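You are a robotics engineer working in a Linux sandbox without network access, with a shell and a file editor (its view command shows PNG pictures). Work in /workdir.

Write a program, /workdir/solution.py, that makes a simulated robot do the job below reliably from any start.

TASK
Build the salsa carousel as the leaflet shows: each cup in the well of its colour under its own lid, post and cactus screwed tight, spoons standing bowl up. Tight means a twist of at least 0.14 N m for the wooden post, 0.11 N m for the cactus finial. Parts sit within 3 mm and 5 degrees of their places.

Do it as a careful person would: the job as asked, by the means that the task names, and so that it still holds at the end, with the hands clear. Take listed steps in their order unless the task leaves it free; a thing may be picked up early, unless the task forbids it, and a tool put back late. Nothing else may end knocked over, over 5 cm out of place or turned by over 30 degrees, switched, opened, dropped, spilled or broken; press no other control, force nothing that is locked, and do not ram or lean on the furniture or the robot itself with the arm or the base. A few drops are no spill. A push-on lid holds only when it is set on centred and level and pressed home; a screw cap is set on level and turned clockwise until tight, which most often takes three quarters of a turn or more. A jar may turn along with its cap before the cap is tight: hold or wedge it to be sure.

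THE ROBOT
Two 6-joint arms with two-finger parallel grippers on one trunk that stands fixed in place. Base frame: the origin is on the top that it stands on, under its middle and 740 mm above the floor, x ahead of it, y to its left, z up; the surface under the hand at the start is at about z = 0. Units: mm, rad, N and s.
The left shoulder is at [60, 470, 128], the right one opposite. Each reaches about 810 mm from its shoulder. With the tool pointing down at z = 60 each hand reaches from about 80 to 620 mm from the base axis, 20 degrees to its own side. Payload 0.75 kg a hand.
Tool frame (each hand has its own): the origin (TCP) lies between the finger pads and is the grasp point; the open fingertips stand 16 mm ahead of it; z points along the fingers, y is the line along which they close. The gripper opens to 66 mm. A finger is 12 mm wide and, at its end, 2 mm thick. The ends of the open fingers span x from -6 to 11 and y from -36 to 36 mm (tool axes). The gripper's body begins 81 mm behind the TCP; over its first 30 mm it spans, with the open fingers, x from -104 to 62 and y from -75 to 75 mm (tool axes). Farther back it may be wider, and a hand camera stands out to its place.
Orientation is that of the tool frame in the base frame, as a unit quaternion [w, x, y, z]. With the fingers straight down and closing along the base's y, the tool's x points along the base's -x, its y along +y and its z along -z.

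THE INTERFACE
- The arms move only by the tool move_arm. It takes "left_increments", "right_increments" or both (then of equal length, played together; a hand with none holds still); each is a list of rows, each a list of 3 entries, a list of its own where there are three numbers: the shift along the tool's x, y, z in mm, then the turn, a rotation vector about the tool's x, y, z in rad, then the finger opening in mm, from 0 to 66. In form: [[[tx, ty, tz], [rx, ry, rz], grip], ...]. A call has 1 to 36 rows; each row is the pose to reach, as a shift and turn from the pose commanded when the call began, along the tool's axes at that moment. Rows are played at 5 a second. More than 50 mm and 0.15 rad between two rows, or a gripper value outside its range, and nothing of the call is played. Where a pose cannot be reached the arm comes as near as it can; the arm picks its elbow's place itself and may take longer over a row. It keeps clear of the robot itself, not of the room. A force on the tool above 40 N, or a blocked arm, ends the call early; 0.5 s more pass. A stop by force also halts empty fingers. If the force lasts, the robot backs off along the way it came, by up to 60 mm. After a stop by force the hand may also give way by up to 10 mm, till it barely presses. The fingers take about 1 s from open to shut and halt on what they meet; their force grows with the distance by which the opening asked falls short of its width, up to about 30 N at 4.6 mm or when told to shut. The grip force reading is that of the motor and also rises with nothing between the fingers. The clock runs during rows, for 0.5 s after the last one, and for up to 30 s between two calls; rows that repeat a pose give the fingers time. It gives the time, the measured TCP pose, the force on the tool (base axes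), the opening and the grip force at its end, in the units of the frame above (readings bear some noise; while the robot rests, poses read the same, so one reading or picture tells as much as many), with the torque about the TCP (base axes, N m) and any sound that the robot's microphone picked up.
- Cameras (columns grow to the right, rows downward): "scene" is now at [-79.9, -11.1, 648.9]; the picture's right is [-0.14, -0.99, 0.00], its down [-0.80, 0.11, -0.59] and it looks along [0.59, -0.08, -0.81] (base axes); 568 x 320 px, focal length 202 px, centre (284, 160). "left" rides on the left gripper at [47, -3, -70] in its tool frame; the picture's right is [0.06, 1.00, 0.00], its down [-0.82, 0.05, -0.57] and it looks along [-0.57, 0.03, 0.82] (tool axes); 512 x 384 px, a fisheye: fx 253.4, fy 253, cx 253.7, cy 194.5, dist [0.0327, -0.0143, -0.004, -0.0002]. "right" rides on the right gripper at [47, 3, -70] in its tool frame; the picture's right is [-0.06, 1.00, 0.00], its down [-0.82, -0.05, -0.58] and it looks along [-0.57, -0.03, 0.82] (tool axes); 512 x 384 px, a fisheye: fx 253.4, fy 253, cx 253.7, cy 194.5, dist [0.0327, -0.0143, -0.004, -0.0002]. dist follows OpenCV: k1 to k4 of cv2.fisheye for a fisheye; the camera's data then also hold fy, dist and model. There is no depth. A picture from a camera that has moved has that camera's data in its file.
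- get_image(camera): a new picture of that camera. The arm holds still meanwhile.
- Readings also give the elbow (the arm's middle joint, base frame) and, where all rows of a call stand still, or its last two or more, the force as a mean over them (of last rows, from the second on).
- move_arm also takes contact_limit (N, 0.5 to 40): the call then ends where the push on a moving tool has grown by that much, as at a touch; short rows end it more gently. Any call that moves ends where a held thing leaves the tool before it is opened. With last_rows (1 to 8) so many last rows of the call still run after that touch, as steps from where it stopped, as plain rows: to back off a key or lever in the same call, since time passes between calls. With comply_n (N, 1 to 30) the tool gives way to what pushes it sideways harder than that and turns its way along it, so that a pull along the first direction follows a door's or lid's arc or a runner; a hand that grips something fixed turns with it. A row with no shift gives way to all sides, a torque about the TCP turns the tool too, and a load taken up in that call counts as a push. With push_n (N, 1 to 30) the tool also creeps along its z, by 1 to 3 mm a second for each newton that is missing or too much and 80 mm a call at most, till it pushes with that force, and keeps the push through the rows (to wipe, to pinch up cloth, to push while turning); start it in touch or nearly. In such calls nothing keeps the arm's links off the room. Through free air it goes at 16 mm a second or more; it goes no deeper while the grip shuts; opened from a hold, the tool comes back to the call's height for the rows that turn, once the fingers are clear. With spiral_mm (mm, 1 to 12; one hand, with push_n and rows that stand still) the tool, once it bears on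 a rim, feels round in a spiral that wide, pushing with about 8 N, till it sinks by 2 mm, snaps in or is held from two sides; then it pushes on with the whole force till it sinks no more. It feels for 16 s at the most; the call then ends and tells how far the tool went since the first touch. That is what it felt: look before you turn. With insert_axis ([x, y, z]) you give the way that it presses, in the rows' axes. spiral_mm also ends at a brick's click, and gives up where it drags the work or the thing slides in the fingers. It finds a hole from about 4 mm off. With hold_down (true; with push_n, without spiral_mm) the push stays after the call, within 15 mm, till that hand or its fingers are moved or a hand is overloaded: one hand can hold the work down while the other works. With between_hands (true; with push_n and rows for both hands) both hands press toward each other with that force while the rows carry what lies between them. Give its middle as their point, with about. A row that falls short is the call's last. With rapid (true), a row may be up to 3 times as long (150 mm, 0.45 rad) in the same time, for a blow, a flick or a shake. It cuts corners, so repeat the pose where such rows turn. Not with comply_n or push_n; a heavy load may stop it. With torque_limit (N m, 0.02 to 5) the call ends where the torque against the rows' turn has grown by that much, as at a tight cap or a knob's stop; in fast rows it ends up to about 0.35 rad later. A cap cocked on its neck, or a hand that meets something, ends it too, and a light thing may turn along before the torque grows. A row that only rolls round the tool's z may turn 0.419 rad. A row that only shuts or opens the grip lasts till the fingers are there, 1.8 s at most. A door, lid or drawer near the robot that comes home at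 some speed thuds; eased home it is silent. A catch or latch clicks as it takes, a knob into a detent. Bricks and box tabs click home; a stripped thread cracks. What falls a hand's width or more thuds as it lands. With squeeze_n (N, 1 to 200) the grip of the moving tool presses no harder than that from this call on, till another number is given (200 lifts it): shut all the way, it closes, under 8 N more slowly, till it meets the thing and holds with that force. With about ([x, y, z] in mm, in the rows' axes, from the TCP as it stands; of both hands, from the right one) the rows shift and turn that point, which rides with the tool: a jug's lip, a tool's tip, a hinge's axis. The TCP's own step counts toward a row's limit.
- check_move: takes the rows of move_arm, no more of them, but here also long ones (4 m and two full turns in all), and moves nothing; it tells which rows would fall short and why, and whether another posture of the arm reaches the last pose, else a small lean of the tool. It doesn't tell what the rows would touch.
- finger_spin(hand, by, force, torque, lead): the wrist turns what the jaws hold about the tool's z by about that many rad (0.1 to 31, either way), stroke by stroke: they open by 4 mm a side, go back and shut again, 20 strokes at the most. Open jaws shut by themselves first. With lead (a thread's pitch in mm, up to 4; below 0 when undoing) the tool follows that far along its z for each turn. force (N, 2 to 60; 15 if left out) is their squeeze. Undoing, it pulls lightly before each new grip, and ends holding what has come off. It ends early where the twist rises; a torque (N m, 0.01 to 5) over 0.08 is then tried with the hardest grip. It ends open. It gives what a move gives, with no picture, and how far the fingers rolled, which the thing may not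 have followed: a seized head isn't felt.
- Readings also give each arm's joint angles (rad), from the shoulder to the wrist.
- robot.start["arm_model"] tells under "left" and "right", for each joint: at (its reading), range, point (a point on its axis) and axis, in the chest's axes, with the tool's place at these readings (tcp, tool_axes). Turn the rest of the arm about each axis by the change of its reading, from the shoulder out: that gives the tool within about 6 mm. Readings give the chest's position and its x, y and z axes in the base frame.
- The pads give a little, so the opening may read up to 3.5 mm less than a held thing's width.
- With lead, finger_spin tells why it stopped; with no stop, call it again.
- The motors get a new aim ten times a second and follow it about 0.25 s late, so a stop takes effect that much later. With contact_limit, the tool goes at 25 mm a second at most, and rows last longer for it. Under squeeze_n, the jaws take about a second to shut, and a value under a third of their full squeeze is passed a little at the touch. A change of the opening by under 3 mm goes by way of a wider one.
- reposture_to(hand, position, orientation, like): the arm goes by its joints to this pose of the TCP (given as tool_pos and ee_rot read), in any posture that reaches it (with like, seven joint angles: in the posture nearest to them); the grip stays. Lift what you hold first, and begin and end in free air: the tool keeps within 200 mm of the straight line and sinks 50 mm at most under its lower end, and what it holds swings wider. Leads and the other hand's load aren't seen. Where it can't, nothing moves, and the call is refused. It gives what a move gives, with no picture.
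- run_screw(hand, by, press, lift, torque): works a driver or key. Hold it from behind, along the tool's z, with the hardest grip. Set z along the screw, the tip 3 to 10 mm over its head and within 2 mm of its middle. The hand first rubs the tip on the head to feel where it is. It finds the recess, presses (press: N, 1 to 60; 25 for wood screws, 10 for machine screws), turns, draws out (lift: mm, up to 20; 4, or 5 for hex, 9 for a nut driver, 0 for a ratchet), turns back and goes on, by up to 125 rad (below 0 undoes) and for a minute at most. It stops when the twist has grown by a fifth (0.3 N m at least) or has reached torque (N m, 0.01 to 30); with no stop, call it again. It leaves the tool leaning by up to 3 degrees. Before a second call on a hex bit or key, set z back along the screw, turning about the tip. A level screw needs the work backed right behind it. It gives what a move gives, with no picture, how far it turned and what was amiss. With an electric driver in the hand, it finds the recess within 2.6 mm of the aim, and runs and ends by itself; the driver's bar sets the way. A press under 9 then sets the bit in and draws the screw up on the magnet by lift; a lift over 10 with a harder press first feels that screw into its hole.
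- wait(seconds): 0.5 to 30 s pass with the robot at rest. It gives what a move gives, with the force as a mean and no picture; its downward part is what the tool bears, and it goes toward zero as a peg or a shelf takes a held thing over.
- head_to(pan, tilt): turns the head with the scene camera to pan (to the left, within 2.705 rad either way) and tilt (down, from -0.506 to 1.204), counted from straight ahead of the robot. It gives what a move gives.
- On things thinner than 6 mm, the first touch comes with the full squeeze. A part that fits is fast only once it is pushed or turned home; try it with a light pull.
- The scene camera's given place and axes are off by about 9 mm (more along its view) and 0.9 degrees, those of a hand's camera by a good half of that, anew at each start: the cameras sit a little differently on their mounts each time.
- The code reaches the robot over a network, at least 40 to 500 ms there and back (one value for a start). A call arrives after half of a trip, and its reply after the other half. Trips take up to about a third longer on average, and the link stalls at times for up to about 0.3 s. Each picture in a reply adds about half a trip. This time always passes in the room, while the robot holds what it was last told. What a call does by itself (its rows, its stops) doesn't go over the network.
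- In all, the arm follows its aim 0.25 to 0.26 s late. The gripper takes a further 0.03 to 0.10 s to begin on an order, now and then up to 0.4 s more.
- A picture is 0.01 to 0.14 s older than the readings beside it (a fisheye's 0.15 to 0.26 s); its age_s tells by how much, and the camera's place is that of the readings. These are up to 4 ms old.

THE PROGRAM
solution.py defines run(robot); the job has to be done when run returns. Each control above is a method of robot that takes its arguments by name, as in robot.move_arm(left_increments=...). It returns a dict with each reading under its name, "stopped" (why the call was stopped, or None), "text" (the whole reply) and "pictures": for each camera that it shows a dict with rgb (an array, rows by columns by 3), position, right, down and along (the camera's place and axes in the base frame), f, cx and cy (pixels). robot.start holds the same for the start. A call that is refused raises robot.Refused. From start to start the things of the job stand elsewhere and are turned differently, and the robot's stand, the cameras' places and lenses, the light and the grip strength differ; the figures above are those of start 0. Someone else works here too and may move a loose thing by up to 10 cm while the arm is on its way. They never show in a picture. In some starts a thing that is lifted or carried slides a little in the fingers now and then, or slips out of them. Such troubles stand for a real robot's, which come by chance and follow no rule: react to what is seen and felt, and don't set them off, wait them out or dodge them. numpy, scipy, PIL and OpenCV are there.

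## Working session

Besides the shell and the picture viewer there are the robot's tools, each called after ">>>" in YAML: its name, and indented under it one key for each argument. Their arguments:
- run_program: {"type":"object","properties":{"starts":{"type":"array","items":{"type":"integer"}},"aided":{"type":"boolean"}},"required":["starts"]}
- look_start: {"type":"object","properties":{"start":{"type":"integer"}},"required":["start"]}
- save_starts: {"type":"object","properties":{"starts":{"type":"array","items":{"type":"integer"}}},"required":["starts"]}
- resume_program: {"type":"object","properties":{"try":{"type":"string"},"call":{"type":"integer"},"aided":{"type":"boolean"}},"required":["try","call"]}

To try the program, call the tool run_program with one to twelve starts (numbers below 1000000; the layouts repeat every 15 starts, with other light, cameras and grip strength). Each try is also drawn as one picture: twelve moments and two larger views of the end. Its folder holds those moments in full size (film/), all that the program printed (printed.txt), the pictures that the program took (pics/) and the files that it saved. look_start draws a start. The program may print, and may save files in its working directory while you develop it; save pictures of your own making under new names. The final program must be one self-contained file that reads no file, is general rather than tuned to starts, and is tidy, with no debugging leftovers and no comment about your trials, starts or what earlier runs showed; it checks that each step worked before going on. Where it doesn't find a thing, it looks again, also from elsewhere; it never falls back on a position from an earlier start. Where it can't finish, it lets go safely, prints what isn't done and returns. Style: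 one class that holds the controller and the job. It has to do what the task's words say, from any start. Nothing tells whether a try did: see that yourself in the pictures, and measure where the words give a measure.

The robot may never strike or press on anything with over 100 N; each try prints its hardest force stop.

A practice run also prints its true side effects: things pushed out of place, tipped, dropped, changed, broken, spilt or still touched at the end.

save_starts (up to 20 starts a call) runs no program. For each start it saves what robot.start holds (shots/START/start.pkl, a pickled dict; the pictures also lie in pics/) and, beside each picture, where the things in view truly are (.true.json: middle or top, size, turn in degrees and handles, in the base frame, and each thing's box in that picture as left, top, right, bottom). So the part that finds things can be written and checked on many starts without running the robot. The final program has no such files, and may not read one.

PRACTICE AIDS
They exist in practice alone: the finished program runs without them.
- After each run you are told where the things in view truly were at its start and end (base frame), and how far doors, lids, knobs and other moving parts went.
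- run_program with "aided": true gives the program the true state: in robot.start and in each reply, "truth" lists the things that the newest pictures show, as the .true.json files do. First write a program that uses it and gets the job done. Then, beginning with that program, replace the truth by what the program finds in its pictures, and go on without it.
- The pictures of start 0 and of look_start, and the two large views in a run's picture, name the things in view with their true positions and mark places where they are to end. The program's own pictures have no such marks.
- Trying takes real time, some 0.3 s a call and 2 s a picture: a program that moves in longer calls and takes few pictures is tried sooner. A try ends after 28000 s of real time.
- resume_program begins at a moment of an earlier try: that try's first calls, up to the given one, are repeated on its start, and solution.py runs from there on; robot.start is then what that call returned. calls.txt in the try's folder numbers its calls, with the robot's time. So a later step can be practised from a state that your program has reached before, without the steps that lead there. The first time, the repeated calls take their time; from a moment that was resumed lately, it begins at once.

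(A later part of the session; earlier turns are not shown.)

```bash
cd /workdir/dev; cat p7_job.py
```

```text
    # ----- Knowing where things are

    def middle(self, thing):
        return apply(self.place(thing), thing.body.middle)

    def doubt(self, thing):
        thing.marker.confirmed, thing.astray = False, True

    def lose(self, thing):
        if not thing.marker.confirmed:
            thing.refuted.append(self.place(thing))
        self.doubt(thing)
        thing.found, thing.seat, thing.tight = False, None, False

    def spot(self, arm, thing):
        """Looks for a thing at its known place. Tells whether it shows, or None if it is hidden.

        What fails to show twice in a row is lost, and is looked for wherever else the hand's camera sees.
        If what carries it does not show either, it is that which has been moved.
        """
        if self.look(arm, thing.marker) or thing.marker.seen is None:
            return thing.marker.seen
        root = self.lineage(thing)[-1]
        lost = root if thing in (root, root.marker) or self.observe(arm.view, root.marker, [5]) is False else thing
        if self.captive(lost):
            return None
        if lost.marker.confirmed or not lost.astray:
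            self.doubt(lost)
            return False
        self.lose(lost)
        if self.search(arm.view, lost) and not self.observe(arm.view, lost.marker):
            self.lose(lost)
        return lost.found

    def visit(self, thing):
        """Has a close look at a thing, and more if it is hidden or turns out to be elsewhere."""
        for attempt in range(4):
            point = self.middle(thing)
            arm = self.hover(point, 150, attempt > 0)
            if arm is None:
                break
            if self.spot(arm, thing) and np.linalg.norm(self.middle(thing) - point) < 20 + 30 * (not thing.astray):
                return True
            if not all(link.found for link in self.lineage(thing)):
                return False
        self.lose(thing)
        return False

    def search_views(self, last):
        """Pictures of the table: by hand where a thing was last, by the head, and by hand all over."""
        grid = sorted((np.array([x, y, 0]) for x in (120, 300, 480) for y in range(-500, 501, 200)),
                      key=lambda point: np.linalg.norm(point - last))
        for number, point in enumerate([last * [1, 1, 0], *grid]):
            arm = self.hover(point, 210)
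            if arm:
                yield self.photograph(arm)
            for pan, tilt in HEAD_ANGLES if number == 0 else ():
                self.park()
                self.read(self.robot.head_to(pan=pan, tilt=tilt))
                yield self.photograph()

    def tour(self):
        """Has a close look at every thing that is not known for sure, which also teaches how the arms err."""
        for thing in self.things.values():
            if thing.found and not thing.marker.confirmed and thing.name != "leaflet" and (thing.astray or not thing.parent):
                self.visit(thing)
        for thing in self.things.values():
            if not thing.found and not any(self.search(view, thing, 0.35) and self.visit(thing)
                                           for view in self.search_views(self.middle(thing))):
                thing.refuted.clear()
                raise RuntimeError(f"the {thing.name} cannot be found")

    def inspect(self):
        """Makes sure that the loose things on the turntable still sit in their places."""
        loose = [thing for thing in self.things.values() if thing.seat is not None and thing.host not in ON_AXIS]
        left = [thing for thing in loose if not any(other.parent is thing for other in loose)]
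        while left:
            thing = left.pop()
            if self.visit(thing) and not self.sits(thing, thing.seat):
                thing.seat = None
            left = [other for other in left if not (other.seen and self.sits(other, other.seat))]
        self.unchecked = False

    # ----- Choosing grasps

    def best_grasp(self, thing, families, sequel, lift=30):
        """The arm and grasp that take a thing most easily, counting the cost of the sequel. None if none does.

        Round a thing that leans, grasps are turned a little toward the plumb one, in which the pads close level.
        """
        where, best, options = self.place(thing), SimpleNamespace(cost=np.inf), []
        solids = self.surroundings(self.lineage(thing) + self.touching(thing, where))
        plumb, play = np.degrees(heading(where[2])), 8 * (np.hypot(*where[2, :2]) > 0.2)
        for family in families:
            for tilt, azimuth in product(family.tilts, family.azimuths):
                grasp = grasp_pose(family, azimuth + np.clip(wrap(plumb - azimuth, 180), -play, play), tilt)
                slant = lean_of(where @ grasp @ pose(rotation=DOWN))
                cost = max(slant, min(abs(tilt), 90)) / 15 + 10 * abs((where @ grasp)[2, 1])
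                options += [(cost + self.dice.uniform(0, 1.5 * self.setbacks), arm, family, grasp)
                            for arm in self.arms if slant < 100]
        for cost, arm, family, grasp in sorted(options, key=lambda option: option[0]):
            if cost + 0.5 >= best.cost:
                break
            cost += self.posture_cost(arm, approach(where @ grasp, family.way, lift), family.opening, *solids)
            if cost < best.cost:
                cost += sequel(arm, family, grasp)
            if cost < best.cost:
                best = SimpleNamespace(cost=cost, arm=arm, family=family, grasp=grasp, thing=thing)
        return best if best.cost < np.inf else None

    def seating(self, thing, host, seat, slack=0):
        """A function that tells, for a grasp, the cost and the best spin of the thing in this seat."""
        goals = {degrees: self.place(host) @ spin(degrees, apply(seat, thing.body.middle * UP)) @ seat
                 for degrees in (thing.spins if host else ROUND)}
        solids = self.surroundings(self.lineage(host) + self.touching(thing, goals[0]), [thing])
        entry, known = thing.entry if host else 0, {}

        def judge(arm, family, grasp):
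            costs = []
            for degrees, goal in goals.items():
                tool = goal @ grasp
                key = arm.name, family.width, *(tool.round(2) + 0).flat
                if key not in known:
                    known[key] = self.posture_cost(arm, approach(tool, family.way, entry + 22), family.width + 10,
                                                   *solids, slack)
                costs.append((known[key], degrees))
            return min(costs)

        return judge

    def plan_transfer(self, thing, host, seat, families=()):
        judge = self.seating(thing, host, seat)
        return self.best_grasp(thing, families or thing.grips, lambda *grasp: judge(*grasp)[0])

    def plan_sweep(self, thing, families, motions):
        """Plans a grasp with which the thing, and all on it, can be taken through these motions."""
        moving = [other for other in self.things.values() if thing in self.lineage(other)]
        solids = self.surroundings([], moving + self.lineage(thing))

        def sequel(arm, family, grasp):
            tools = [motion @ self.place(thing) @ grasp for motion in (np.eye(4), *motions)]
            return self.posture_cost(arm, tools[:-1] + approach(tools[-1], family.way), family.opening, *solids)

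        return self.best_grasp(thing, families, sequel, 0)

    # ----- Taking hold and letting go

    def reach_for(self, plan):
        """Brings the open fingers round a thing, looking on the way."""
        arm, thing, way = plan.arm, plan.thing, plan.family.way
        self.park(but=arm)
        planned = self.place(thing) @ plan.grasp
        self.travel(arm, self.joints_for(arm, planned @ pose(way[0])), plan.family.opening)
        sightings = []
        for number in range(5):
            sightings.append(self.spot(arm, thing))
            target = self.place(thing) @ plan.grasp
            hidden = sightings == [None, None] and not self.captive(thing)
            if False in sightings or hidden or strides(planned, target, np.repeat([15, 0.3], 3)) > 1:
                raise RuntimeError(f"the {thing.name} does not show where it was")
            arm.family = plan.family
            if number == 0:
                self.slide(arm, target @ pose(way[1]))
            elif strides(arm.relative, target, np.repeat([1.2 + 0.3 * number, 0.035], 3)) < 1:
                return
            else:
                self.home_in(arm, target, 1.1, 1.1)
        if strides(arm.relative, target, np.repeat([3, 0.06], 3)) > 1:
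            raise RuntimeError(f"the fingers do not get round the {thing.name}")

    def close_on(self, plan):
        self.play(plan.arm, [], 0, rests=2)
        if not -7 < plan.arm.width - plan.family.width < 2.5:
            self.loosen(self.lineage(plan.thing)[-1] if self.captive(plan.thing) else plan.thing, 5 * ON_TABLE)
            plan.thing.turned &= plan.arm.width > 5
            raise RuntimeError(f"the fingers did not close on the {plan.thing.name}")

    def pick(self, plan):
        arm, thing = plan.arm, plan.thing
        self.reach_for(plan)
        self.close_on(plan)
        thing.origin, thing.goal, thing.seat = (thing.parent, thing.relative), None, None
        thing.astray, thing.turned, thing.refuted = False, False, []
        self.attach(thing, arm)
        arm.held, arm.grasp = thing, plan.grasp
        self.loosen(thing, [1, 1, 0.5, 0.02, 0.03, 0.02], arm.relative @ pose(PAD))
        self.slide(arm, pose(30 * UP) @ arm.relative, step=6)
        self.loosen(arm, [0.3, 0.3, 1, 0.003, 0.003, 0.001])
        if self.check_hold(arm) is False and self.setbacks < 2:
            raise RuntimeError(f"the {thing.name} is not in the hand as it should be")

    def check_hold(self, arm, *others):
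        """Measures how the thing lies in the hand. It may have slid or swung between the pads."""
        self.loosen(arm.held, [0.8, 0.2, 0.8, 0.008, 0.03, 0.008], arm.relative @ pose(PAD))
        self.look(arm, arm.held, *others)
        if not self.holds(arm):
            raise RuntimeError(f"the {arm.held.name} has slipped out of the fingers")
        return arm.held.seen

    def holds(self, arm):
        return arm.width > arm.family.width - 8

    def withdraw(self, arm):
        """Opens the fingers and takes them out the way they came."""
        family, arm.family = arm.family, None
        self.play(arm, [], max(family.width + 10, min(arm.opening, family.opening)), rests=3)
        self.slide(arm, *[arm.relative @ pose(step) for step in family.way[::-1]])

    def let_go(self, arm, host):
        thing = arm.held
        self.relax(arm)
        self.attach(thing, host)
        self.loosen(thing, [1, 1, 2.5, 0.02, 0.02, 0.02])
        arm.held = None
        self.withdraw(arm)

    # ----- Setting things in their places

    def over(self, arm, host, seat, height):
        """The tool pose that holds its thing this high above a seat."""
        return pose(height * UP) @ self.place(host) @ seat @ inverse(arm.held.relative)

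    def offset(self, thing, host, seat):
        """Where a thing is against a seat, and the angle by which it leans."""
        where, goal = self.place(thing), self.place(host) @ seat
        return (where - goal)[:3, 3], np.arccos(min(where[:3, 2] @ goal[:3, 2], 1))

    def lower(self, arm, host, seat):
        """Lowers the held thing toward a seat till it bears on something. Gives the height left."""
        height = self.offset(arm.held, host, seat)[0][2]
        while True:
            height = max(height - 10, -2)
            self.slide(arm, self.over(arm, host, seat, height), step=3, free=False)
            left = self.offset(arm.held, host, seat)[0][2]
            if left - height > 4.5 or height == -2:
                return left

    def insert(self, arm, host, seat):
        """Lines the held thing up over a seat and lowers it in; if it catches, lines it up anew or a little aside.

        On a stud, in and not in differ by little, so the heights at which it came to rest are also compared.
        """
        thing, entry = arm.held, arm.held.entry if host else 0
        cost, degrees = self.seating(thing, host, seat, 2)(arm, arm.family, inverse(thing.relative))
        if cost == np.inf:
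            raise RuntimeError(f"the {thing.name} has swung too far in the hand")
        seat = spin(degrees, apply(seat, thing.body.middle * UP)) @ seat
        thing.goal, marker = (host, seat), [] if host is None else [self.lineage(host)[-1].marker]
        self.travel(arm, self.joints_for(arm, self.over(arm, host, seat, entry + 22)))
        heights = []
        for aside in (0, 0, 1.8, 0, -1.8, 0):
            self.check_hold(arm, *marker)
            if marker and marker[0].seen is False and thing.name != "turntable":
                self.doubt(self.lineage(host)[-1])
                raise RuntimeError(f"the {marker[0].name} is not where it was")
            aim = pose(aside * np.cross(arm.relative[:3, 1], UP) @ self.place(host)[:3, :3]) @ seat
            self.slide(arm, self.over(arm, host, aim, entry + 12), step=4)
            self.check_hold(arm)
            self.home_in(arm, self.over(arm, host, aim, entry + 3), 0.8, 2)
            heights.append(self.lower(arm, host, aim))
            limit = np.clip(max(heights) - 1.5, entry - (3.5 if len(heights) < 6 else 1.3), entry - 0.5)
            if heights[-1] < (limit if thing.twist and host else 2.5):
                return
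            self.slide(arm, self.over(arm, host, seat, entry + 22), step=6)
        raise RuntimeError(f"the {thing.name} does not go into its place")

    def captive(self, thing):
        """Whether a thing is down on the spindle or turned onto its thread, so that it must not be pulled at."""
        if thing.host not in ON_AXIS:
            return False
        shift, lean = self.offset(thing, self.things[thing.host], thing.seats[0])
        return np.hypot(*shift[:2]) < 8 and (abs(shift[2]) < 3.5 or (thing.turned and abs(shift[2]) < 15 and lean < 0.11))

    def sits(self, thing, seat):
        shift, lean = self.offset(thing, self.things[thing.host], seat)
        highest, steepest = (thing.entry + 1, 0.05) if thing.twist else (2.5, 0.075)
        return self.captive(thing) or (np.hypot(*shift[:2]) < 2.7 and -3 < shift[2] < highest and lean < steepest)

    def confirm(self, arm, thing, seat):
        self.loosen(self.things["foot"], 0.7 * ON_TABLE)
        self.loosen(self.things["turntable"], [0, 0, 0, 0, 0, 0.015])
        if not (self.spot(arm, thing) or self.captive(thing) or self.visit(thing)) or not self.sits(thing, seat):
            raise RuntimeError(f"the {thing.name} does not sit in its place")
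        self.settle(thing, seat)

    def settle(self, thing, seat):
        """Takes into the estimate that a seat holds its thing centred and upright."""
        self.attach(thing, self.things[thing.host])
        thing.seat, thing.astray = seat, False
        upright = pose(seat[:3, 3], align(thing.relative[:3, 2], UP) @ thing.relative[:3, :3])
< truncated lines 292-318 >
...gmax()]
            merit[np.linalg.norm(spots - spot, axis=1) < 60] = -np.inf
            yield spot * [1, 1, 0]

    def grips_for_table(self, thing):
        return thing.righting_grips if thing.righting_grips and lean_of(self.place(thing)) > 60 else thing.grips

    def set_aside(self, thing, goal=None):
        """Puts a thing on a free spot, as upright as can be; if upright, then so that it can be taken on to a goal."""
        kept, where, families = (thing.parent, thing.relative), self.place(thing), self.grips_for_table(thing)
        if self.best_grasp(thing, families, lambda *_: 0) is None:
            return False
        now, twirl = lean_of(where), np.arctan2(*where[2, :2]) * (np.hypot(*where[2, :2]) > 0.2)
        leans = [lean for lean in thing.leans if lean < max(now, thing.leans[0]) + 10]
        leans += [now] * int(now > leans[-1] + 10)
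        for lean, spot in product(leans, islice(self.free_spots(thing, bool(goal)), 8)):
            seat = pose(spot) @ grounded(thing.body, turn([np.radians(lean), 0, 0]) @ turn_z(twirl))
            plan = self.plan_transfer(thing, None, seat, families) if now - lean < 125 else None
            if plan and goal and lean == 0:
                thing.parent, thing.relative = None, seat
                plan = self.plan_transfer(thing, *goal) and plan
                thing.parent, thing.relative = kept
            if plan:
                self.pick(plan)
                self.insert(plan.arm, None, seat)
                self.let_go(plan.arm, None)
                if 0 < lean < 60:
                    self.put(thing, None, pose(spot), [15, 15, 0.1, 0.001, 0.001, 0.01])
                self.spot(plan.arm, thing)
                return True
        return False

    def make_room(self, thing):
        """Sets aside a loose neighbour that hinders the hand in taking a thing. Tells whether there was one."""
        def cost():
            plan = self.best_grasp(thing, self.grips_for_table(thing), lambda *_: 0)
            return plan.cost if plan else np.inf

        gaps = {name: np.linalg.norm(self.middle(other) - self.middle(thing)) for name, other in self.things.items()
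                if other.grips and other.parent is None and other is not thing}
        for other in [self.things[name] for name in sorted(gaps, key=gaps.get) if gaps[name] < 170]:
            before, other.found = cost(), False
            after, other.found = cost(), True
            if after <= before - 2.5 and self.set_aside(other):
                return True
        return False

    # ----- Moving the carousel

    def clear_site(self, where):
        """Sets aside whatever lies where the turntable will stand over the foot."""
        for thing in self.things.values():
            if thing.grips and thing.parent is None and thing.name != "turntable":
                gap = np.linalg.norm((apply(self.place(thing), thing.body.points) - where[:3, 3])[:, :2], axis=1).min()
                if gap < 109 and not self.set_aside(thing):
                    raise RuntimeError(f"the {thing.name} cannot be taken out of the way")

    def choose_site(self):
        """Slides the foot if it stands too far off for an upright hand, or leaves no room for the turntable."""
        foot = self.things["foot"]
        fixed = make_solids([*self.scene([thing for thing in self.things.values() if thing.grips or thing is foot]),
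                             *self.stands()])
        rim = apply(self.place(foot), self.things["turntable"].body.points)

        def flaw(shift):
            reach = min(np.linalg.norm((self.place(foot)[:3, 3] + shift - arm.chain.points[0])[:2]) for arm in self.arms)
            return max(reach - SCREW_REACH, 1 - distances(fixed, rim + shift).min())

        if flaw(0) < 0:
            return
        shift = min(np.array(list(product(range(-120, 121, 8), range(-120, 121, 8), [0])), float),
                    key=lambda each: max(flaw(each), -10) + np.linalg.norm(each) / 20)
        self.clear_site(pose(shift) @ self.place(foot))
        plan = self.plan_sweep(foot, DRAG_GRIPS, [pose(shift)])
        if plan is None:
            raise RuntimeError("no grasp slides the foot nearer")
        self.reach_for(plan)
        self.close_on(plan)
        self.attach(foot, plan.arm)
        try:
            self.slide(plan.arm, pose(shift) @ plan.arm.relative, step=3, free=False)
            self.relax(plan.arm)
        finally:
            self.put(foot, None, pose(self.place(foot)[:3, 3] * [1, 1, 0]), [3, 3, 0.1, 0.001, 0.001, 0.01])
        self.withdraw(plan.arm)
        self.spot(plan.arm, foot)

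    def bearing(self, thing, seat):
        """By how many degrees the turntable must turn for a seat to face the arm nearest to a thing."""
        if thing.host in ON_AXIS:
            return 0.0
        centre = self.place(self.things["turntable"])[:3, 3]
        shoulder = min((arm.chain.points[0] for arm in self.arms), key=lambda point: np.linalg.norm(point - self.middle(thing)))
        outward = (self.place(self.things[thing.host]) @ seat)[:3, 3] - centre
        return np.degrees(wrap(heading(shoulder - centre) - heading(outward)))

    def crank(self, degrees):
        """Turns the turntable by up to this much, with a socket between the loosely shut fingers."""
        table = self.things["turntable"]
        centre = self.place(table)[:3, 3]
        for stroke in np.sign(degrees) * np.unique(np.minimum(abs(degrees), (25, 45, 70, 100)))[::-1]:
            plan = self.plan_sweep(table, CRANK_GRIPS, [spin(part * stroke, centre) for part in (0.25, 0.5, 0.75, 1)])
            if plan and (plan.cost < 9 or abs(stroke) <= 25):
                break
        else:
            raise RuntimeError("no grasp turns the turntable")
        self.reach_for(plan)
        self.play(plan.arm, [], plan.family.width + 2.5, rests=2)
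        centre, before = self.place(table)[:3, 3], plan.arm.relative
        try:
            self.orbit(plan.arm, centre, stroke, 4, rests=3)
        finally:
            turned = heading(apply(plan.arm.relative, PAD) - centre) - heading(apply(before, PAD) - centre)
            table.relative = table.relative @ spin(np.degrees(turned))
            self.loosen(table, [0.3, 0.3, 0, 0.002, 0.002, 0.03])
        self.withdraw(plan.arm)
        self.spot(plan.arm, table)

    # ----- The job

    def seat_for(self, thing):
        taken = [other.seat for other in self.things.values() if other.host == thing.host and other is not thing]
        return min((seat for seat in thing.seats if not any(seat is other for other in taken)),
                   key=lambda seat: (not self.sits(thing, seat), abs(self.bearing(thing, seat))))

    def fit(self, thing):
        """Takes a thing to its place, first turning the turntable, changing the grasp or making room if need be."""
        host, seat = self.things[thing.host], self.seat_for(thing)
        for attempt in range(9):
            if self.sits(thing, seat) and self.visit(thing) and self.sits(thing, seat):
                return self.settle(thing, seat)
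            self.tour()
            lean = lean_of(self.place(thing))
            plan = self.plan_transfer(thing, host, seat) if lean < 120 else None
            cost = plan.cost if plan else np.inf
            awkward = cost > 5.5 + abs(thing.grips[0].tilts[0]) / 15
            aboard = any(other.seat is not None for other in self.touching(thing, self.place(thing)))
            if awkward and lean < 120 and not aboard and abs(self.bearing(thing, seat)) > 20:
                self.crank(self.bearing(thing, seat))
            elif awkward and self.make_room(thing):
                continue
            elif (plan is None or (cost > 11 and lean > 60 and attempt < 4)) and self.set_aside(thing, (host, seat)):
                continue
            elif plan is None:
                break
            else:
                self.pick(plan)
                self.insert(plan.arm, host, seat)
                self.let_go(plan.arm, host)
                return self.confirm(plan.arm, thing, seat)
        thing.confirmed = False
        raise RuntimeError(f"no grasp takes the {thing.name} to its place")

    def roll(self, arm, degrees, step, **options):
        """Rolls the wrist alone, clockwise as seen from above."""
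        change = np.radians(degrees) * np.eye(6)[5] * np.sign(arm.chain.axes[5, 2])
        return self.play(arm, [arm.expected + part * change for part in eased(abs(degrees) / step + 0.01)], **options)

    def stroke(self, arm, degrees, twist):
        """Turns what is gripped clockwise by up to this much. Tells whether it resisted with more than the twist."""
        torque = f"{arm.name}_wrist_torque"
        for _ in range(2):
            reply = self.roll(arm, degrees / 2, 6, free=False, torque_limit=twist)
            if reply["stopped"] or reply[torque][2] > twist + 0.03:
                readings = [0.0, 0.0]
                while len(readings) < 18 and (len(readings) < 7 or np.mean(readings[-3:]) > twist):
                    readings.append(self.roll(arm, 1, 1, free=False)[torque][2])
                    if np.mean(readings[-3:]) > twist + 1.5 * WRIST_FRICTION:
                        return True
                return np.mean(readings[-8:]) > twist + WRIST_FRICTION
        return False

    def square_up(self, plan, start):
        """Rolls the open fingers back for a stroke and centres them on the thing. Gives the degrees of roll left."""
        arm, thing = plan.arm, plan.thing
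        back = np.degrees((arm.joints[5] - start) * np.sign(arm.chain.axes[5, 2]))
        askew = np.degrees(heading((inverse(self.place(thing)) @ arm.relative)[:3, 0]))
        ahead = (askew + back + 8) % 180 - 8 if len(thing.yaws) > 1 else 0
        self.roll(arm, ahead - back, 20)
        local = (inverse(self.place(thing)) @ arm.relative)[:3, :3]
        self.home_in(arm, self.place(thing) @ pose(plan.grasp[:3, 3], align(local[:, 2], -UP) @ local), 1.5, 2.2)
        self.play(arm, [], slack=True)
        return 180 - ahead

    def tighten(self, thing):
        """Screws a thing down, half a turn a stroke, till it resists with more than its twist."""
        centre, host = self.place(thing)[:3, 3], self.things[thing.host]
        plan = self.plan_sweep(thing, thing.screw_grips, [spin(-degrees, centre) for degrees in range(30, 181, 30)])
        if plan is None:
            raise RuntimeError(f"no grasp turns the {thing.name}")
        self.reach_for(plan)
        arm, start = plan.arm, plan.arm.joints[5]
        for _ in range(18):
            if not self.sits(thing, thing.seat):
                thing.seat = None
                raise RuntimeError(f"the {thing.name} sits askew on its thread")
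            self.settle(thing, thing.seat)
            degrees = self.square_up(plan, start)
            self.close_on(plan)
            before, centre, thing.turned = arm.joints[5], arm.relative[:3, 3], True
            resists = self.stroke(arm, degrees, thing.twist)
            jammed = resists and self.offset(thing, host, thing.seat)[0][2] > 4.5
            if jammed:
                self.roll(arm, -np.degrees(abs(arm.joints[5] - start)), 6)
            self.relax(arm)
            thing.relative = thing.relative @ spin(np.degrees((before - arm.joints[5]) * np.sign(arm.chain.axes[5, 2])))
            self.loosen(thing, [0.1, 0.1, 0.7, 0.003, 0.003, 0.06 + 0.1 * resists])
            dragged = max(np.linalg.norm((arm.relative[:3, 3] - centre)[:2]), 1.5)
            self.loosen(self.things["foot"], dragged * np.array([1, 1, 0, 0, 0, 0.01]))
            self.play(arm, [], plan.family.opening, rests=4)
            self.look(arm, thing, self.things["turntable"])
            if resists and not jammed:
                thing.tight = True
                self.settle(thing, thing.seat)
                return self.withdraw(arm)
        raise RuntimeError(f"the {thing.name} does not get tight")

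    def note_fall(self, arm):
        """A thing that fell right over its old or its new place is looked for there first."""
        thing, arm.held, self.unchecked = arm.held, None, True
        self.attach(thing, None)
        self.lose(thing)
        for host, seat in filter(None, (thing.origin, thing.goal)):
            if np.hypot(*self.offset(thing, host, seat)[0][:2]) < 10:
                self.put(thing, host, seat, [4, 4, 2, 0.08, 0.08, 0.2])

    def recover(self):
        """Puts back whatever is held and takes the hands out of the way."""
        for arm in self.arms:
            if arm.held:
                self.play(arm, [], rests=6)
                if self.holds(arm):
                    self.put_back(arm)
                else:
                    self.note_fall(arm)
            if arm.family:
                self.withdraw(arm)

    def persist(self, step):
        """Carries out a step, setting things right and trying again after each setback. Tells whether it worked."""
        for self.setbacks in range(9):
            try:
                self.recover()
                step()
                return True
            except (RuntimeError, ValueError, cv2.error, self.robot.Refused) as trouble:
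                print(f"Setback: {trouble}.")
        return False

    def undone(self):
        return [thing for stage in STAGES for thing in self.things.values()
                if thing.name.endswith(stage) and (thing.seat is None or (thing.twist and not thing.tight))]

    def advance(self):
        """Does one of the things that are left to do, in the leaflet's order."""
        self.tour()
        if self.unchecked:
            self.inspect()
            self.tour()
        if not self.undone():
            return
        stage = self.undone()[0].name.split()[-1]
        thing = min((each for each in self.undone() if each.name.endswith(stage)),
                    key=lambda each: (not each.astray, abs(self.bearing(each, self.seat_for(each)))))
        if stage in ("ring", "turntable"):
            self.choose_site()
        if stage == "turntable":
            self.clear_site(self.place(self.things["foot"]))
        if thing.seat is None:
            self.fit(thing)
        if thing.twist:
            self.tighten(thing)
        self.unchecked = not self.undone()

    def prepare(self):
        for arm in self.arms:
            self.calibrate_camera(arm)
            self.travel(arm, self.parking(arm), MAX_OPENING)
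        self.survey()

    def build(self):
        going = self.persist(self.prepare)
        for _ in range(2 * len(self.things)):
            going = going and (self.undone() or self.unchecked) and self.persist(self.advance)
        if not self.persist(self.park):
            for arm in self.arms:
                self.play(arm, [], MAX_OPENING, rests=6)
        left = ", ".join(thing.name for thing in self.undone())
        print(f"Not done: {left}." if left else "The carousel is built.")


def run(robot):
    CarouselBuilder(robot).build()
```

```bash
cd /workdir/dev; sed -n 288,322p p7_job.py; cat p6_move.py
```

```text
        """Takes into the estimate that a seat holds its thing centred and upright."""
        self.attach(thing, self.things[thing.host])
        thing.seat, thing.astray = seat, False
        upright = pose(seat[:3, 3], align(thing.relative[:3, 2], UP) @ thing.relative[:3, :3])
        play, lean = (0.2 if thing.twist else 0.4, 0.003) if thing.host in ON_AXIS else (1.5, 0.01)
        rise = np.inf if thing.twist else 0.3
        self.tie(thing, self.things[thing.host], upright, np.diag(np.array([play, play, rise, lean, lean, np.inf]) ** -2))
        if thing.name == "turntable":
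            thing.parent.marker = thing

    def put_back(self, arm):
        """Sets the held thing down where it was taken from."""
        host, relative = arm.held.origin
        seat = pose(relative[:3, 3], (relative @ arm.grasp @ arm.held.relative)[:3, :3])
        self.travel(arm, self.joints_for(arm, self.over(arm, host, seat, 36)))
        self.home_in(arm, self.over(arm, host, seat, 27), 0.8, 2)
        self.lower(arm, host, seat)
        self.let_go(arm, host)

    def free_spots(self, thing, for_both):
        """Roomy spots on the table: within easy reach of both arms, or else a short way from the thing."""
        foot = self.place(self.things["foot"])
        solids = make_solids([*self.scene([thing]), *self.stands(), (self.things["turntable"].body, foot)])
        spots = np.array(list(product(range(140, 441, 20), range(-440, 441, 20), [8])), float)
        stretch = np.array([np.linalg.norm(spots - arm.chain.points[0], axis=1) for arm in self.arms])
        way = np.linalg.norm(spots - self.middle(thing), axis=1)
        strain = abs(stretch - 380).max(0) / 24 if for_both else abs(way - 220) / 40
        room = distances(solids, spots)
        merit = np.where(room > 38, np.minimum(room, thing.body.bound + 30) - strain, -np.inf)
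        while merit.max() > -np.inf:
            spot = spots[merit.argmax()]
            merit[np.linalg.norm(spots - spot, axis=1) < 60] = -np.inf
            yield spot * [1, 1, 0]

    def grips_for_table(self, thing):

    # ----- Moving

    def play(self, arm, path, opening=None, rests=1, free=True, slack=False, **options):
        """Leads the arm through these joint readings, commanding ahead by what friction holds back.

        After a free move, what the arm falls short by counts as its sag. Otherwise it stays as a push.
        With slack the lead is taken back at the end, so that the arm does not creep when its load changes.
        """
        arm.opening = arm.opening if opening is None else min(opening, MAX_OPENING)
        commands = [arm.command]
        for joints in path:
            change = (joints - arm.expected) * (abs(joints - arm.expected) > 0.0004)
            sense = np.where(change, np.sign(change), arm.sense)
            start, end = commands[-1], commands[-1] + change + (sense - arm.sense) * friction_lag(joints)
            count = int(strides(forward(arm.chain, start)[0], forward(arm.chain, end)[0]) / 1.12) + 1
            commands += list(np.linspace(start, end, count + 1)[1:])
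            arm.expected, arm.sense = arm.expected + change, sense
        if slack:
            commands.append(commands[-1] - arm.sense * friction_lag(arm.joints))
            arm.sense = np.zeros(6)
        commands = commands[1:] + commands[-1:] * rests
        while commands:
            origin, rows = inverse(forward(arm.chain, arm.command)[0]), []
            while commands and len(rows) < 36 and (not rows or np.linalg.norm(rows[-1][1]) < 2.8):
                arm.command = commands.pop(0)
                step = origin @ forward(arm.chain, arm.command)[0]
                rows.append([step[:3, 3].tolist(), turn_vector(step[:3, :3]).tolist(), float(arm.opening)])
            reply = self.read(self.robot.move_arm(**{f"{arm.name}_increments": rows}, **options))
            behind = strides(*[forward(arm.chain, joints)[0] for joints in (arm.command, arm.joints)])
            if reply["stopped"] or "out of reach" in reply["text"] or behind > 1.3:
                arm.command, arm.expected, arm.sense = arm.joints, arm.joints, np.zeros(6)
                if options or not path:
                    return reply
                raise RuntimeError(f"the {arm.name} arm was stopped: {reply['stopped'] or 'it fell short'}")
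        if free:
            arm.expected = arm.joints
        return reply

    def joint_path(self, arm, corners):
        path = []
        for start, end in zip(corners, corners[1:]):
            tools = [forward(arm.chain, joints)[0] for joints in np.linspace(start, end, 7)]
            length = 6 * max(strides(a, b) for a, b in zip(tools, tools[1:]))
            path += [start + part * (end - start) for part in eased(length)] if length > 1e-6 else []
        return path

    def joints_for(self, arm, tool):
        joints = solve_joints(arm.chain, tool, arm.error)
        if joints is None:
            raise RuntimeError(f"a pose is beyond the {arm.name} arm")
        return joints

    def aimed(self, arm):
        """Where the tool would be if it bore on nothing."""
        return forward(arm.chain, arm.expected, arm.error)[0]

    def slide(self, arm, *targets, step=12.0, **options):
        """Moves the tool along straight lines, by step mm a row."""
        corners = [self.aimed(arm), *targets]
        return self.play(arm, [self.joints_for(arm, twisted(start, part * twist_between(start, end)))
                               for start, end in zip(corners, targets)
                               for part in eased(max(strides(start, end, np.repeat([step, 0.1], 3)), 0.01))], **options)

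    def orbit(self, arm, centre, degrees, step, **options):
        """Swings the tool round an upright axis, by step degrees a row, as far as it reaches."""
        postures = [solve_joints(arm.chain, spin(part * degrees, centre) @ self.aimed(arm), arm.error, 1)
                    for part in eased(abs(degrees) / step)]
        return self.play(arm, list(takewhile(lambda joints: joints is not None, postures)), **options)

    def home_in(self, arm, target, tolerance, depth_tolerance):
        """Comes slowly down to the target. Friction holds the joints alike each time, so a second go corrects the first."""
        for run_up in (7, 10, 13, 13):
            miss = twist_between(arm.relative, target)
            if np.linalg.norm(np.r_[miss[:2], 40 * miss[3:]]) < tolerance and abs(miss[2]) < depth_tolerance:
                return
            self.slide(arm, *([pose(run_up * UP) @ target] if miss[2] > -5 else []), target, step=3.5)

    def relax(self, arm):
        """Takes back any push on what the hand bears on, so that it stays put when it lets go."""
        sense, arm.sense = arm.sense, np.sign(arm.joints - arm.expected)
        self.play(arm, [(arm.expected + arm.joints) / 2, arm.joints])
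        arm.sense = sense

    # ----- Finding room

    def fixtures(self):
        return self.stands() + [(SHOULDER_ROOM, pose(arm.chain.points[0] * [1, 1, 0])) for arm in self.arms]

    def obstacles(self, arm, but=()):
        return [*self.scene(but), *self.fixtures(), *[limb for other in self.arms if other is not arm
                                                      for limb in self.limbs(other)]]

    def clearance(self, arm, joints, balls, solids):
        tool, points, _ = forward(arm.chain, joints, arm.error)
        forearm = points[2] + np.linspace(0.4, 1, 5)[:, None] * (points[4] - points[2])
        return (distances(solids, np.vstack([apply(tool, balls[:, :3]), forearm])) - np.r_[balls[:, 3], [35] * 5]).min()

    def retreats(self, arm, joints):
        """Postures higher up and drawn in toward the shoulder, each with the length of the way there."""
        tool, points, _ = forward(arm.chain, joints, arm.error)
        inward = unit((points[0] - points[4]) * [1, 1, 0])
        yield 0, joints
        for height in (20, 45, 75, 115, 165, 230):
            postures = [(height + pull, solve_joints(arm.chain, pose(height * UP + pull * inward) @ tool, arm.error, 0))
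                        for pull in (0, 20, 45, 80, 120) if pull < 2 * height]
            yield from [each for each in postures if each[1] is not None][::3]
            backward = solve_joints(arm.chain, tool @ pose(-height * UP), arm.error, 0)
            if backward is not None and tool[2, 2] > -0.97:
                yield height + 15, backward

    def travel(self, arm, joints, opening=None):
        """Takes the arm, and what it holds, to a posture by the lowest way that is clear.

        Long ways pass above the height of loose things, which may have been moved.
        """
        balls = hand_balls(max(arm.width, opening or 0))
        if arm.held:
            balls = np.vstack([balls, np.pad(apply(arm.held.relative, arm.held.body.points), ((0, 0), (0, 1)))])
        far = np.linalg.norm((forward(arm.chain, joints, arm.error)[0] - arm.relative)[:2, 3]) > 70
        around, aloft = (make_solids([*self.obstacles(arm, [arm.held]), (TABLE, pose(floor * UP))])
                         for floor in (0, far * (26 if arm.held else 66)))

        def room(start, end, solids, enough):
            least = np.inf
            for posture in [start, *self.joint_path(arm, [start, (start + end) / 2, end]), end]:
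                least = min(least, self.clearance(arm, posture, balls, solids))
                if least < enough:
                    break
            return least

        ends = []
        for end in (arm.joints, joints):
            tightest = min(self.clearance(arm, end, balls, around) - 1.5, 6)
            ends.append([each for each in self.retreats(arm, end) if room(end, each[1], around, tightest) >= tightest])
        best = 1, None
        for (_, first), (_, second) in sorted(product(*ends), key=lambda pair: pair[0][0] + pair[1][0]):
            least = room(first, second, aloft, best[0] + 1)
            if least >= best[0] + 1:
                best = least, [first, second]
            if least >= TRAVEL_ROOM:
                break
        if best[1] is None:
            raise RuntimeError(f"the {arm.name} arm finds no clear way")
        self.play(arm, self.joint_path(arm, [arm.expected, *best[1], joints]), opening, rests=2)

    def parking(self, arm):
        return self.joints_for(arm, pose((330, arm.chain.points[0][1], 250), DOWN))

    def park(self, but=None):
        for arm in self.arms:
            if arm is not but and abs(self.parking(arm) - arm.joints).max() > 0.15:
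                self.travel(arm, self.parking(arm))

    def touching(self, thing, where):
        points = apply(where, thing.body.points)
        return [other for other in self.things.values() if other.found and other is not thing
                and distances(make_solids([(other.body, self.place(other))]), points).min() < 2]

    def surroundings(self, near, without=()):
        """The solids that the fingers may come right up to, and those that the hand should keep away from."""
        return (make_solids([(TABLE, np.eye(4)), *[(thing.body, self.place(thing)) for thing in near]]),
                make_solids([*self.scene([*near, *without]), *self.fixtures()]))

    def posture_cost(self, arm, tools, opening, close, apart, slack=0):
        """How awkward the worst of these tool poses is; infinite unless all of them are in reach and clear."""
        postures, balls = [], hand_balls(opening)
        if (apply(tools[0], balls[:, :3])[:, 2] - balls[:, 3]).min() + slack < 0:
            return np.inf
        for tool in tools:
            postures.append(solve_joints(arm.chain, tool, arm.error, slack))
            if postures[-1] is None or abs(postures[-1] - postures[-2:][0]).max() > 0.9:
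                return np.inf
        cost = 0.0
        for joints in postures:
            room = self.clearance(arm, joints, balls, apart) + slack
            if room < 2.5 or self.clearance(arm, joints, balls, close) + slack < 0.3:
                return np.inf
            strain = max(0.65 - joints[2], joints[2] - 2.35, 0)
            cost = max(cost, 12 / room + 8 * strain + 0.3 * abs(joints[5]) + 0.5 * abs(joints[3]))
        return cost

    def hover(self, point, distance, aslant=False):
        """Aims a hand at a point from about this far, or further. Gives the arm, or None."""
        best, solids = (np.inf, None, None), self.surroundings([])
        for arm, tilt, further in product(self.arms, (0, 20, -20, 40, -40, 55)[aslant:], (0, 50, 110)):
            cost = np.linalg.norm(arm.chain.points[0] - point) / 200 + abs(tilt) / 20 + further / 50
            for azimuth in ROUND[::2] if cost < best[0] else ():
                tool = pose(point) @ grasp_pose(grip(0, 0, (), pad=(distance + further) * UP), azimuth, tilt)
                total = cost + self.posture_cost(arm, [tool], MAX_OPENING, *solids) + self.dice.uniform(0, 3 * aslant)
                if total < best[0] and tool[2, 3] > 100:
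                    best = total, arm, tool
        _, arm, tool = best
        if arm:
            self.park(but=arm)
            self.travel(arm, self.joints_for(arm, tool), MAX_OPENING)
        return arm
```

```bash
cd /workdir/dev; cat p5_est.py
```

```text
class CarouselBuilder:
    """Keeps one joint estimate of arms, cameras and things, and builds the carousel by it.

    The estimate is a tree of nodes with a common covariance. A node's parent is the table (None),
    the arm that carries it or the thing that it sits on.
    """

    def __init__(self, robot):
        self.robot, self.nodes, self.covariance = robot, [], np.zeros((0, 0))
        self.neck = self.add_node("neck", None, np.eye(4), np.zeros(6))
        self.head = self.add_node("scene", self.neck, np.eye(4), [6, 6, 9, 0.01, 0.01, 0.01])
        self.arms = [self.add_arm(name, robot.start) for name in ("left", "right")]
        self.things = {details["name"]: self.add_thing(details) for details in inventory()}
        self.spoons = [thing for thing in self.things.values() if thing.body is SPOON]
        self.dice, self.setbacks, self.unchecked = np.random.default_rng(0), 0, False
        self.read(robot.start)

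    # ----- The estimate

    def add_node(self, name, parent, relative, sigma, chain=None, **details):
        first = len(self.covariance)
        self.covariance = block_diag(self.covariance, np.diag(np.square(sigma)))
        self.nodes.append(SimpleNamespace(name=name, parent=parent, relative=relative, chain=chain,
                                          slots=slice(first, len(self.covariance)), **details))
        return self.nodes[-1]

    def add_arm(self, name, start):
        model = start["arm_model"][name]
        chain, joints = make_chain(model, np.array(start["chest position"])), np.array(model["at"])[JOINTS]
        arm = self.add_node(name, None, forward(chain, joints)[0], ERROR_SIGMA, chain, error=NO_ERROR.copy(),
                            joints=joints, command=joints, expected=joints, sense=np.zeros(6), opening=MAX_OPENING,
                            held=None, family=None, grasp=None, view=None, jacobian=None)
        arm.mount = inverse(arm.relative) @ make_view(start["pictures"][name]).pose
        arm.camera = self.add_node(name, arm, arm.mount, [5, 5, 5, 0.008, 0.008, 0.008])
        return arm

    def add_thing(self, details):
        thing = self.add_node(parent=None, relative=np.eye(4), sigma=np.zeros(6), found=False, confirmed=False, seen=None,
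                              seat=None, turned=False, tight=False, astray=False, refuted=[], origin=None, goal=None,
                              **details)
        thing.marker = thing
        return thing

    def place(self, node):
        return np.eye(4) if node is None else self.place(node.parent) @ node.relative

    def lineage(self, node):
        return [] if node is None else [node, *self.lineage(node.parent)]

    def sensitivity(self, node, other):
        """How errors in the estimate move a node against another, as a twist about the first."""
        about, jacobian = self.place(node)[:3, 3], np.zeros((6, len(self.covariance)))
        for sign, link in [(1, link) for link in self.lineage(node)] + [(-1, link) for link in self.lineage(other)]:
            where = self.place(link)
            if link.chain and link.jacobian is None:
                link.jacobian = error_jacobian(link.chain, link.joints, link.error)
            own = link.jacobian if link.chain else np.kron(np.eye(2), where[:3, :3])
            jacobian[:, link.slots] += sign * np.vstack([own[:3] - skew(about - where[:3, 3]) @ own[3:], own[3:]])
        return jacobian

    def spread(self, node, other):
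        jacobian = self.sensitivity(node, other)
        return jacobian @ self.covariance @ jacobian.T

    def tie(self, node, other, measured, information, pull=0):
        """Iterated Kalman update by a measured pose of one node in the frame of another."""
        total = np.zeros(len(self.covariance))
        for _ in range(2):
            jacobian = self.sensitivity(node, other)
            miss = twist_between(self.place(node), self.place(other) @ measured) + jacobian @ total
            cross = self.covariance @ jacobian.T
            gain = cross @ np.linalg.inv(np.eye(6) + information @ jacobian @ cross)
            step = gain @ (information @ miss + pull) - total
            total += step
            for each in self.nodes:
                if each.chain:
                    each.error = each.error + step[each.slots]
                    each.relative = forward(each.chain, each.joints, each.error)[0]
                    each.jacobian = each.jacobian if abs(step[each.slots][OFFSETS]).max() < 0.003 else None
                else:
                    each.relative = each.relative @ pose(step[each.slots][:3], turn(step[each.slots][3:]))
        self.covariance -= gain @ information @ cross.T
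        self.covariance = (self.covariance + self.covariance.T) / 2

    def attach(self, node, parent):
        where, change = self.place(node), np.eye(len(self.covariance))
        change[node.slots] = np.kron(np.eye(2), where[:3, :3].T) @ self.sensitivity(node, parent)
        node.parent, node.relative = parent, inverse(self.place(parent)) @ where
        self.covariance = change @ self.covariance @ change.T

    def loosen(self, node, sigma, frame=None):
        """Allows for a movement of the node by about this twist, in a frame's axes or else the base's."""
        if node.chain:
            slots, effect = slice(node.slots.start + DRIFT.start, node.slots.stop), np.eye(6)
        else:
            frame = inverse(self.place(node)) @ (pose(self.place(node)[:3, 3]) if frame is None else frame)
            slots, effect = node.slots, np.kron(np.eye(2), frame[:3, :3])
            effect[:3, 3:] = skew(frame[:3, 3]) @ frame[:3, :3]
        self.covariance[slots, slots] += effect @ np.diag(np.square(sigma)) @ effect.T

    def put(self, thing, parent, relative, sigma):
        """Forgets all that was known about where a thing is."""
        self.covariance[thing.slots], self.covariance[:, thing.slots] = 0, 0
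        thing.parent, thing.relative, thing.found, thing.confirmed = parent, relative, True, False
        self.loosen(thing, sigma)

    def set_joints(self, arm, joints):
        """The arm's small, unmodelled error fades and builds up anew as it moves."""
        moved = twist_between(arm.relative, forward(arm.chain, joints, arm.error)[0])
        kept = np.exp(-np.linalg.norm(moved * [1, 1, 1, 150, 150, 150]) / 150)
        drift = slice(arm.slots.start + DRIFT.start, arm.slots.stop)
        arm.error[DRIFT] *= kept
        self.covariance[drift] *= kept
        self.covariance[:, drift] *= kept
        self.loosen(arm, DRIFT_SIGMA * np.sqrt(1 - kept ** 2))
        arm.joints, arm.relative = joints, forward(arm.chain, joints, arm.error)[0]
        arm.jacobian = arm.jacobian if kept > 0.98 else None

    def read(self, reply):
        for arm in self.arms:
            rotation = Rotation.from_quat(np.roll(reply[f"{arm.name}_ee_rot"], -1)).as_matrix()
            self.set_joints(arm, refine_joints(arm.chain, np.array(reply[f"{arm.name}_joint angles"])[JOINTS],
                                               pose(reply[f"{arm.name}_tool_pos"], rotation), 0.00035, 0.001))
            arm.width = reply[f"{arm.name}_gripper_width"]
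        return reply

    def scene(self, but=()):
        return [(thing.body, self.place(thing)) for thing in self.things.values() if thing.found and thing not in but]

    def limbs(self, arm):
        points = forward(arm.chain, arm.joints, arm.error)[1]
        return [(HAND, arm.relative), *[(LINK, pose(points[a], align(UP, unit(points[b] - points[a]))))
                                        for a, b in ((1, 2), (2, 4))]]

    def stands(self):
        return [(MAST, np.eye(4)), *[(ARM_BASE, pose(arm.chain.points[0] * [1, 1, 0])) for arm in self.arms]]

    # ----- Looking

    def photograph(self, arm=None):
        """A picture by an arm's camera, or by the head's, with the robot left out of it."""
        camera = arm.camera if arm else self.head
        view = make_view(self.robot.get_image(camera=camera.name)["pictures"][camera.name])
        if arm:
            self.set_joints(arm, refine_joints(arm.chain, arm.joints, view.pose @ inverse(arm.mount), 0.003, 0.0002))
        else:
            self.neck.relative = view.pose
        view.camera, view.pose = camera, self.place(camera)
        for hull in FINGER_HULLS if arm else ():
            for finger in on_fingers(hull, arm.width):
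                blind_out(view, apply(arm.relative, finger), 3)
        for body, where in self.stands() + [limb for other in self.arms if other is not arm for limb in self.limbs(other)]:
            for piece in body.pieces:
                blind_out(view, apply(where, rim_points(piece)), 1)
        develop(view)
        return view

    def fit_fingers(self, arm):
        view = make_view(self.robot.get_image(camera=arm.name)["pictures"][arm.name])
        develop(view)
        view.pose = self.place(arm.camera)
        spread = self.spread(arm, arm.camera) + np.diag([0.3] * 3 + [0.002] * 3) ** 2
        fits = [fit_pose(view, lambda where: finger_edges(view, where, arm.width), arm.relative @ pose(guess), spread,
                         coarse) for guess in product([0], (-6, 0, 6), (-10, 0, 10)) for coarse in ((7,), (18, 12, 7))]
        return max(fits, key=lambda fit: fit.share)

    def calibrate_camera(self, arm):
        """Finds how the camera sits on the hand, once the fingers' outline agrees at two openings."""
        mounts = []
        for number, opening in enumerate((66, 36, 52, 28, 60, 42, 66, 32)):
            if number > 2:
                self.travel(arm, self.parking(arm) + [0, 0, 0, 0, 0.4, (number - 5) * 0.9])
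            self.play(arm, [], opening, rests=4)
            fit = self.fit_fingers(arm)
            if fit.share > 0.5:
                mounts.append(inverse(fit.pose) @ self.place(arm.camera))
                if any(np.linalg.norm((mount - mounts[-1])[:3, 3]) < 1 for mount in mounts[:-1]):
                    self.accept(arm, arm.camera, fit, np.diag([0.15] * 3 + [0.002] * 3) ** 2)
                    return
        raise RuntimeError(f"the {arm.name} camera does not make out the fingers")

    def accept(self, node, camera, fit, floor):
        """Takes a fitted pose into the estimate, trusting it no further than the shapes are true.

        A surprising fit means that the thing has moved, unless the spindle holds it: then only the turntable counts.
        """
        damping = np.linalg.inv(np.eye(6) + fit.information @ floor)
        information, pull = damping @ fit.information, damping @ fit.pull
        measured, miss = inverse(self.place(camera)) @ fit.pose, twist_between(self.place(node), fit.pose)
        surprise = miss @ np.linalg.solve(np.eye(6) + information @ self.spread(node, camera), information @ miss)
        if surprise > 25 and not node.chain:
            rigid = node.seat is not None and node.host in ON_AXIS and (node.tight or not node.twist)
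            if rigid and node is not node.parent.marker:
                return surprise
            resting = rigid or (node.parent is None and self.place(node)[2, 2] > 0.99)
            self.loosen(node.parent if rigid else node, abs(miss) * ([1, 1, 0, 0, 0, 1] if resting else 1))
            if camera.parent.chain and node.parent is not camera.parent:
                self.loosen(camera.parent, 2 * DRIFT_SIGMA)
        self.tie(node, camera, measured, information, pull)
        return surprise

    def masked(self, view, thing):
        """The view without the other things. One that has gone astray may show in front of them by its colour."""
        view, colour = copy(view), thing.marker.colour
        showing, alike = (likeness(view.tint, colour) > 0.45) & thing.astray, likeness(TINTS, colour) > 0.35
        for other in self.things.values():
            if other.found and thing not in self.lineage(other):
                for piece in other.body.pieces:
                    distinct = other.name != "leaflet" and not alike[piece.material].any()
                    blind_out(view, apply(self.place(other), rim_points(piece)), 0, showing & distinct)
        return view

    def observe(self, view, thing, doubts=(1.0,)):
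        """Measures a thing where it should be, give or take the doubts in mm. None if it is not in view."""
        view.pose, where = self.place(view.camera), self.place(thing)
        sight = apply(where, thing.body.middle) - view.pose[:3, 3]
        pixel, along = np.linalg.norm(sight) / view.focal[0], np.outer(unit(sight), unit(sight))
        if visible(view, project(view, apply(where, thing.body.points))).mean() < 0.2:
            return None
        others, fit = self.scene(but=[thing]), None
        for doubt in doubts:
            spread = self.spread(thing, view.camera) + np.diag(np.repeat([doubt, 0.02 * doubt], 3)) ** 2
            blur = np.sqrt(np.linalg.eigvalsh((np.eye(3) - along) @ spread[:3, :3] @ (np.eye(3) - along))[-1])
            guesses = [(where, spread)]
            if blur > 4 * pixel and unit(sight)[2] < -0.4 and thing.parent is None:
                score, shift = match_template(self.masked(view, thing), self.with_riders(thing, where), 3 * blur)
                known = block_diag((4 * pixel) ** 2 * (np.eye(3) + 15 * along), np.eye(3))
                if score > 0.3:
                    guesses.insert(0, (pose(shift) @ where, np.linalg.inv(np.linalg.inv(spread) + np.linalg.inv(known))))
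            if fit and fit.share < 0.55 and len(thing.yaws) > 1:
                guesses += [(spin(degrees, where[:3, 3]) @ where, spread) for degrees in (-6, 6, -12, 12)]
            for guess in guesses:
                for body in thing.looks if fit is None or fit.share < 0.78 else ():
                    trial = fit_pose(view, lambda at: body_edges(view, body, at, others), *guess)
                    fit = trial if fit is None or trial.share > fit.share + 0.08 else fit
            if fit.share > 0.78:
                break
        if fit.information is None:
            return None
        if fit.share < (0.42 if thing.astray and thing.parent is None else 0.5):
            return False
        coarseness, between_strokes = 0.25 * pixel / thing.body.bound, thing.turned and not thing.tight
        self.accept(thing, view.camera, fit, (1 + 15 * between_strokes) * block_diag(
            (0.1 + 0.3 * pixel) ** 2 * np.eye(3) + (coarseness + 0.003) ** 2 * sight @ sight * along,
            (coarseness + 0.004) ** 2 * np.eye(3)))
        thing.confirmed |= view.camera is not self.head and (lean_of(where) < 30 or pixel < 1.1)
        return True

    def with_riders(self, thing, where):
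        """The thing at this pose, with all that sits on it."""
        change = where @ inverse(self.place(thing))
        return [(thing.body, where)] + [(other.body, change @ self.place(other)) for other in self.things.values()
                                        if thing in self.lineage(other.parent)]

    def look(self, arm, *wanted):
        """Measures all that is near a hand's camera. Tells whether the wanted things are where they should be."""
        view = self.photograph(arm)
        sizes = {name: thing.body.bound / np.linalg.norm(apply(self.place(thing), thing.body.middle) - view.pose[:3, 3])
                 for name, thing in self.things.items() if thing.found and thing.marker is thing and name != "leaflet"}
        for name in sorted(sizes, key=sizes.get, reverse=True):
            thing = self.things[name]
            near = np.linalg.norm(self.place(thing)[:3, 3] - view.pose[:3, 3]) < (300 if thing.confirmed else 400)
            thing.seen = self.observe(view, thing, (1, 5)) if thing in wanted else self.observe(view, thing) if near else None
        for thing in wanted:
            thing.seen = self.observe(view, thing, [2]) if thing.seen is False else thing.seen
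        arm.view = view
        return all(thing.seen for thing in wanted)

    def search(self, view, thing, least=0.5):
        """Looks for a thing all over the table. One that has gone astray may lie, or rest on others."""
        view, solids = self.masked(view, thing), make_solids([*self.scene([thing]), *self.stands()])
        marker, options = thing.marker, stances(thing, thing.astray or thing.twist > 0)
        best, middle = (least, None), apply(inverse(self.place(thing)) @ self.place(marker), marker.body.middle)
        for spot in colour_spots(view, marker.colour, min(thing.body.bound, 60), min(middle[2], 100), 5 + 15 // len(options)):
            for stance, height in product(options, (0, 35, 70) if thing.astray and thing.grips else (0,)):
                centre = at_height(view, project(view, spot), min(apply(stance, middle)[2], 100) + height)
                if height and distances(solids, np.array([[*centre[:2], height]]))[0] > 20:
                    continue
                where, shift = pose((*(centre - apply(stance, middle))[:2], height)) @ stance, None
                for reach in (0.8 * thing.body.bound, 40):
                    if shift is None or np.linalg.norm(shift) > 40:
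                        score, shift = match_template(view, self.with_riders(thing, where), reach)
                        where = pose(shift) @ where
                score -= 0.3 * any(strides(where, each, np.repeat([20, 0.4], 3)) < 1 for each in thing.refuted)
                score -= 0.04 * (lean_of(stance) > 1) + height / 1000 + 0.07 * np.sqrt(off_table(view, apply(where, middle)))
                if score > best[0]:
                    best = score, where
        if best[1] is None:
            return False
        where = pose(match_template(view, self.with_riders(thing, best[1]), 10)[1]) @ best[1]
        if thing.astray and thing.grips and distances(solids, apply(where, thing.body.points)).min() < 8:
            self.put(thing, None, where, [20, 20, 12, 0.3, 0.3, 0.3])
        elif lean_of(where) > 1:
            self.put(thing, None, where, [20, 20, 3, 0.25, 0.25, 0.3])
            self.bed_down(thing)
        else:
            self.put(thing, None, where, [20, 20, 0.1, 0.001, 0.001, 0.2 if len(marker.yaws) > 1 else 0.01])
        return True

    def bed_down(self, thing):
        """Takes into the estimate that both ends of a thing on its side touch the table."""
        where, upper = self.place(thing), thing.body.points[:, 2] > thing.body.middle[2]
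        if abs(lean_of(where) - 90) < 10:
            ends = np.array([min(apply(where, thing.body.points[half]), key=UP.dot) for half in (upper, ~upper)])
            rise = np.hstack([[UP, UP], np.cross(ends - where[:3, 3], UP)])
            self.tie(thing, None, where, 2 * rise.T @ rise, -2 * rise.T @ ends[:, 2])

    def survey(self):
        """Finds the things with the head's camera, from several angles if need be."""
        for spoon, hole in zip(self.spoons, RACK_HOLES):
            self.put(spoon, self.things["rack"], hole, [0.5, 0.5, 0.5, 0.03, 0.03, 0.1])
            spoon.found = False
        for pan, tilt in HEAD_ANGLES:
            missing = [thing for thing in self.things.values() if not thing.found and thing not in self.spoons]
            if not missing:
                break
            self.read(self.robot.head_to(pan=pan, tilt=tilt))
            view = self.photograph()
            for least, thing in product((0.75, 0.5, 0.35), missing):
                if not thing.found and self.search(view, thing, 0.4 if thing.name == "leaflet" else least):
                    self.observe(view, thing, [0])
                for spoon in self.spoons:
                    spoon.found = self.things["rack"].found
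```

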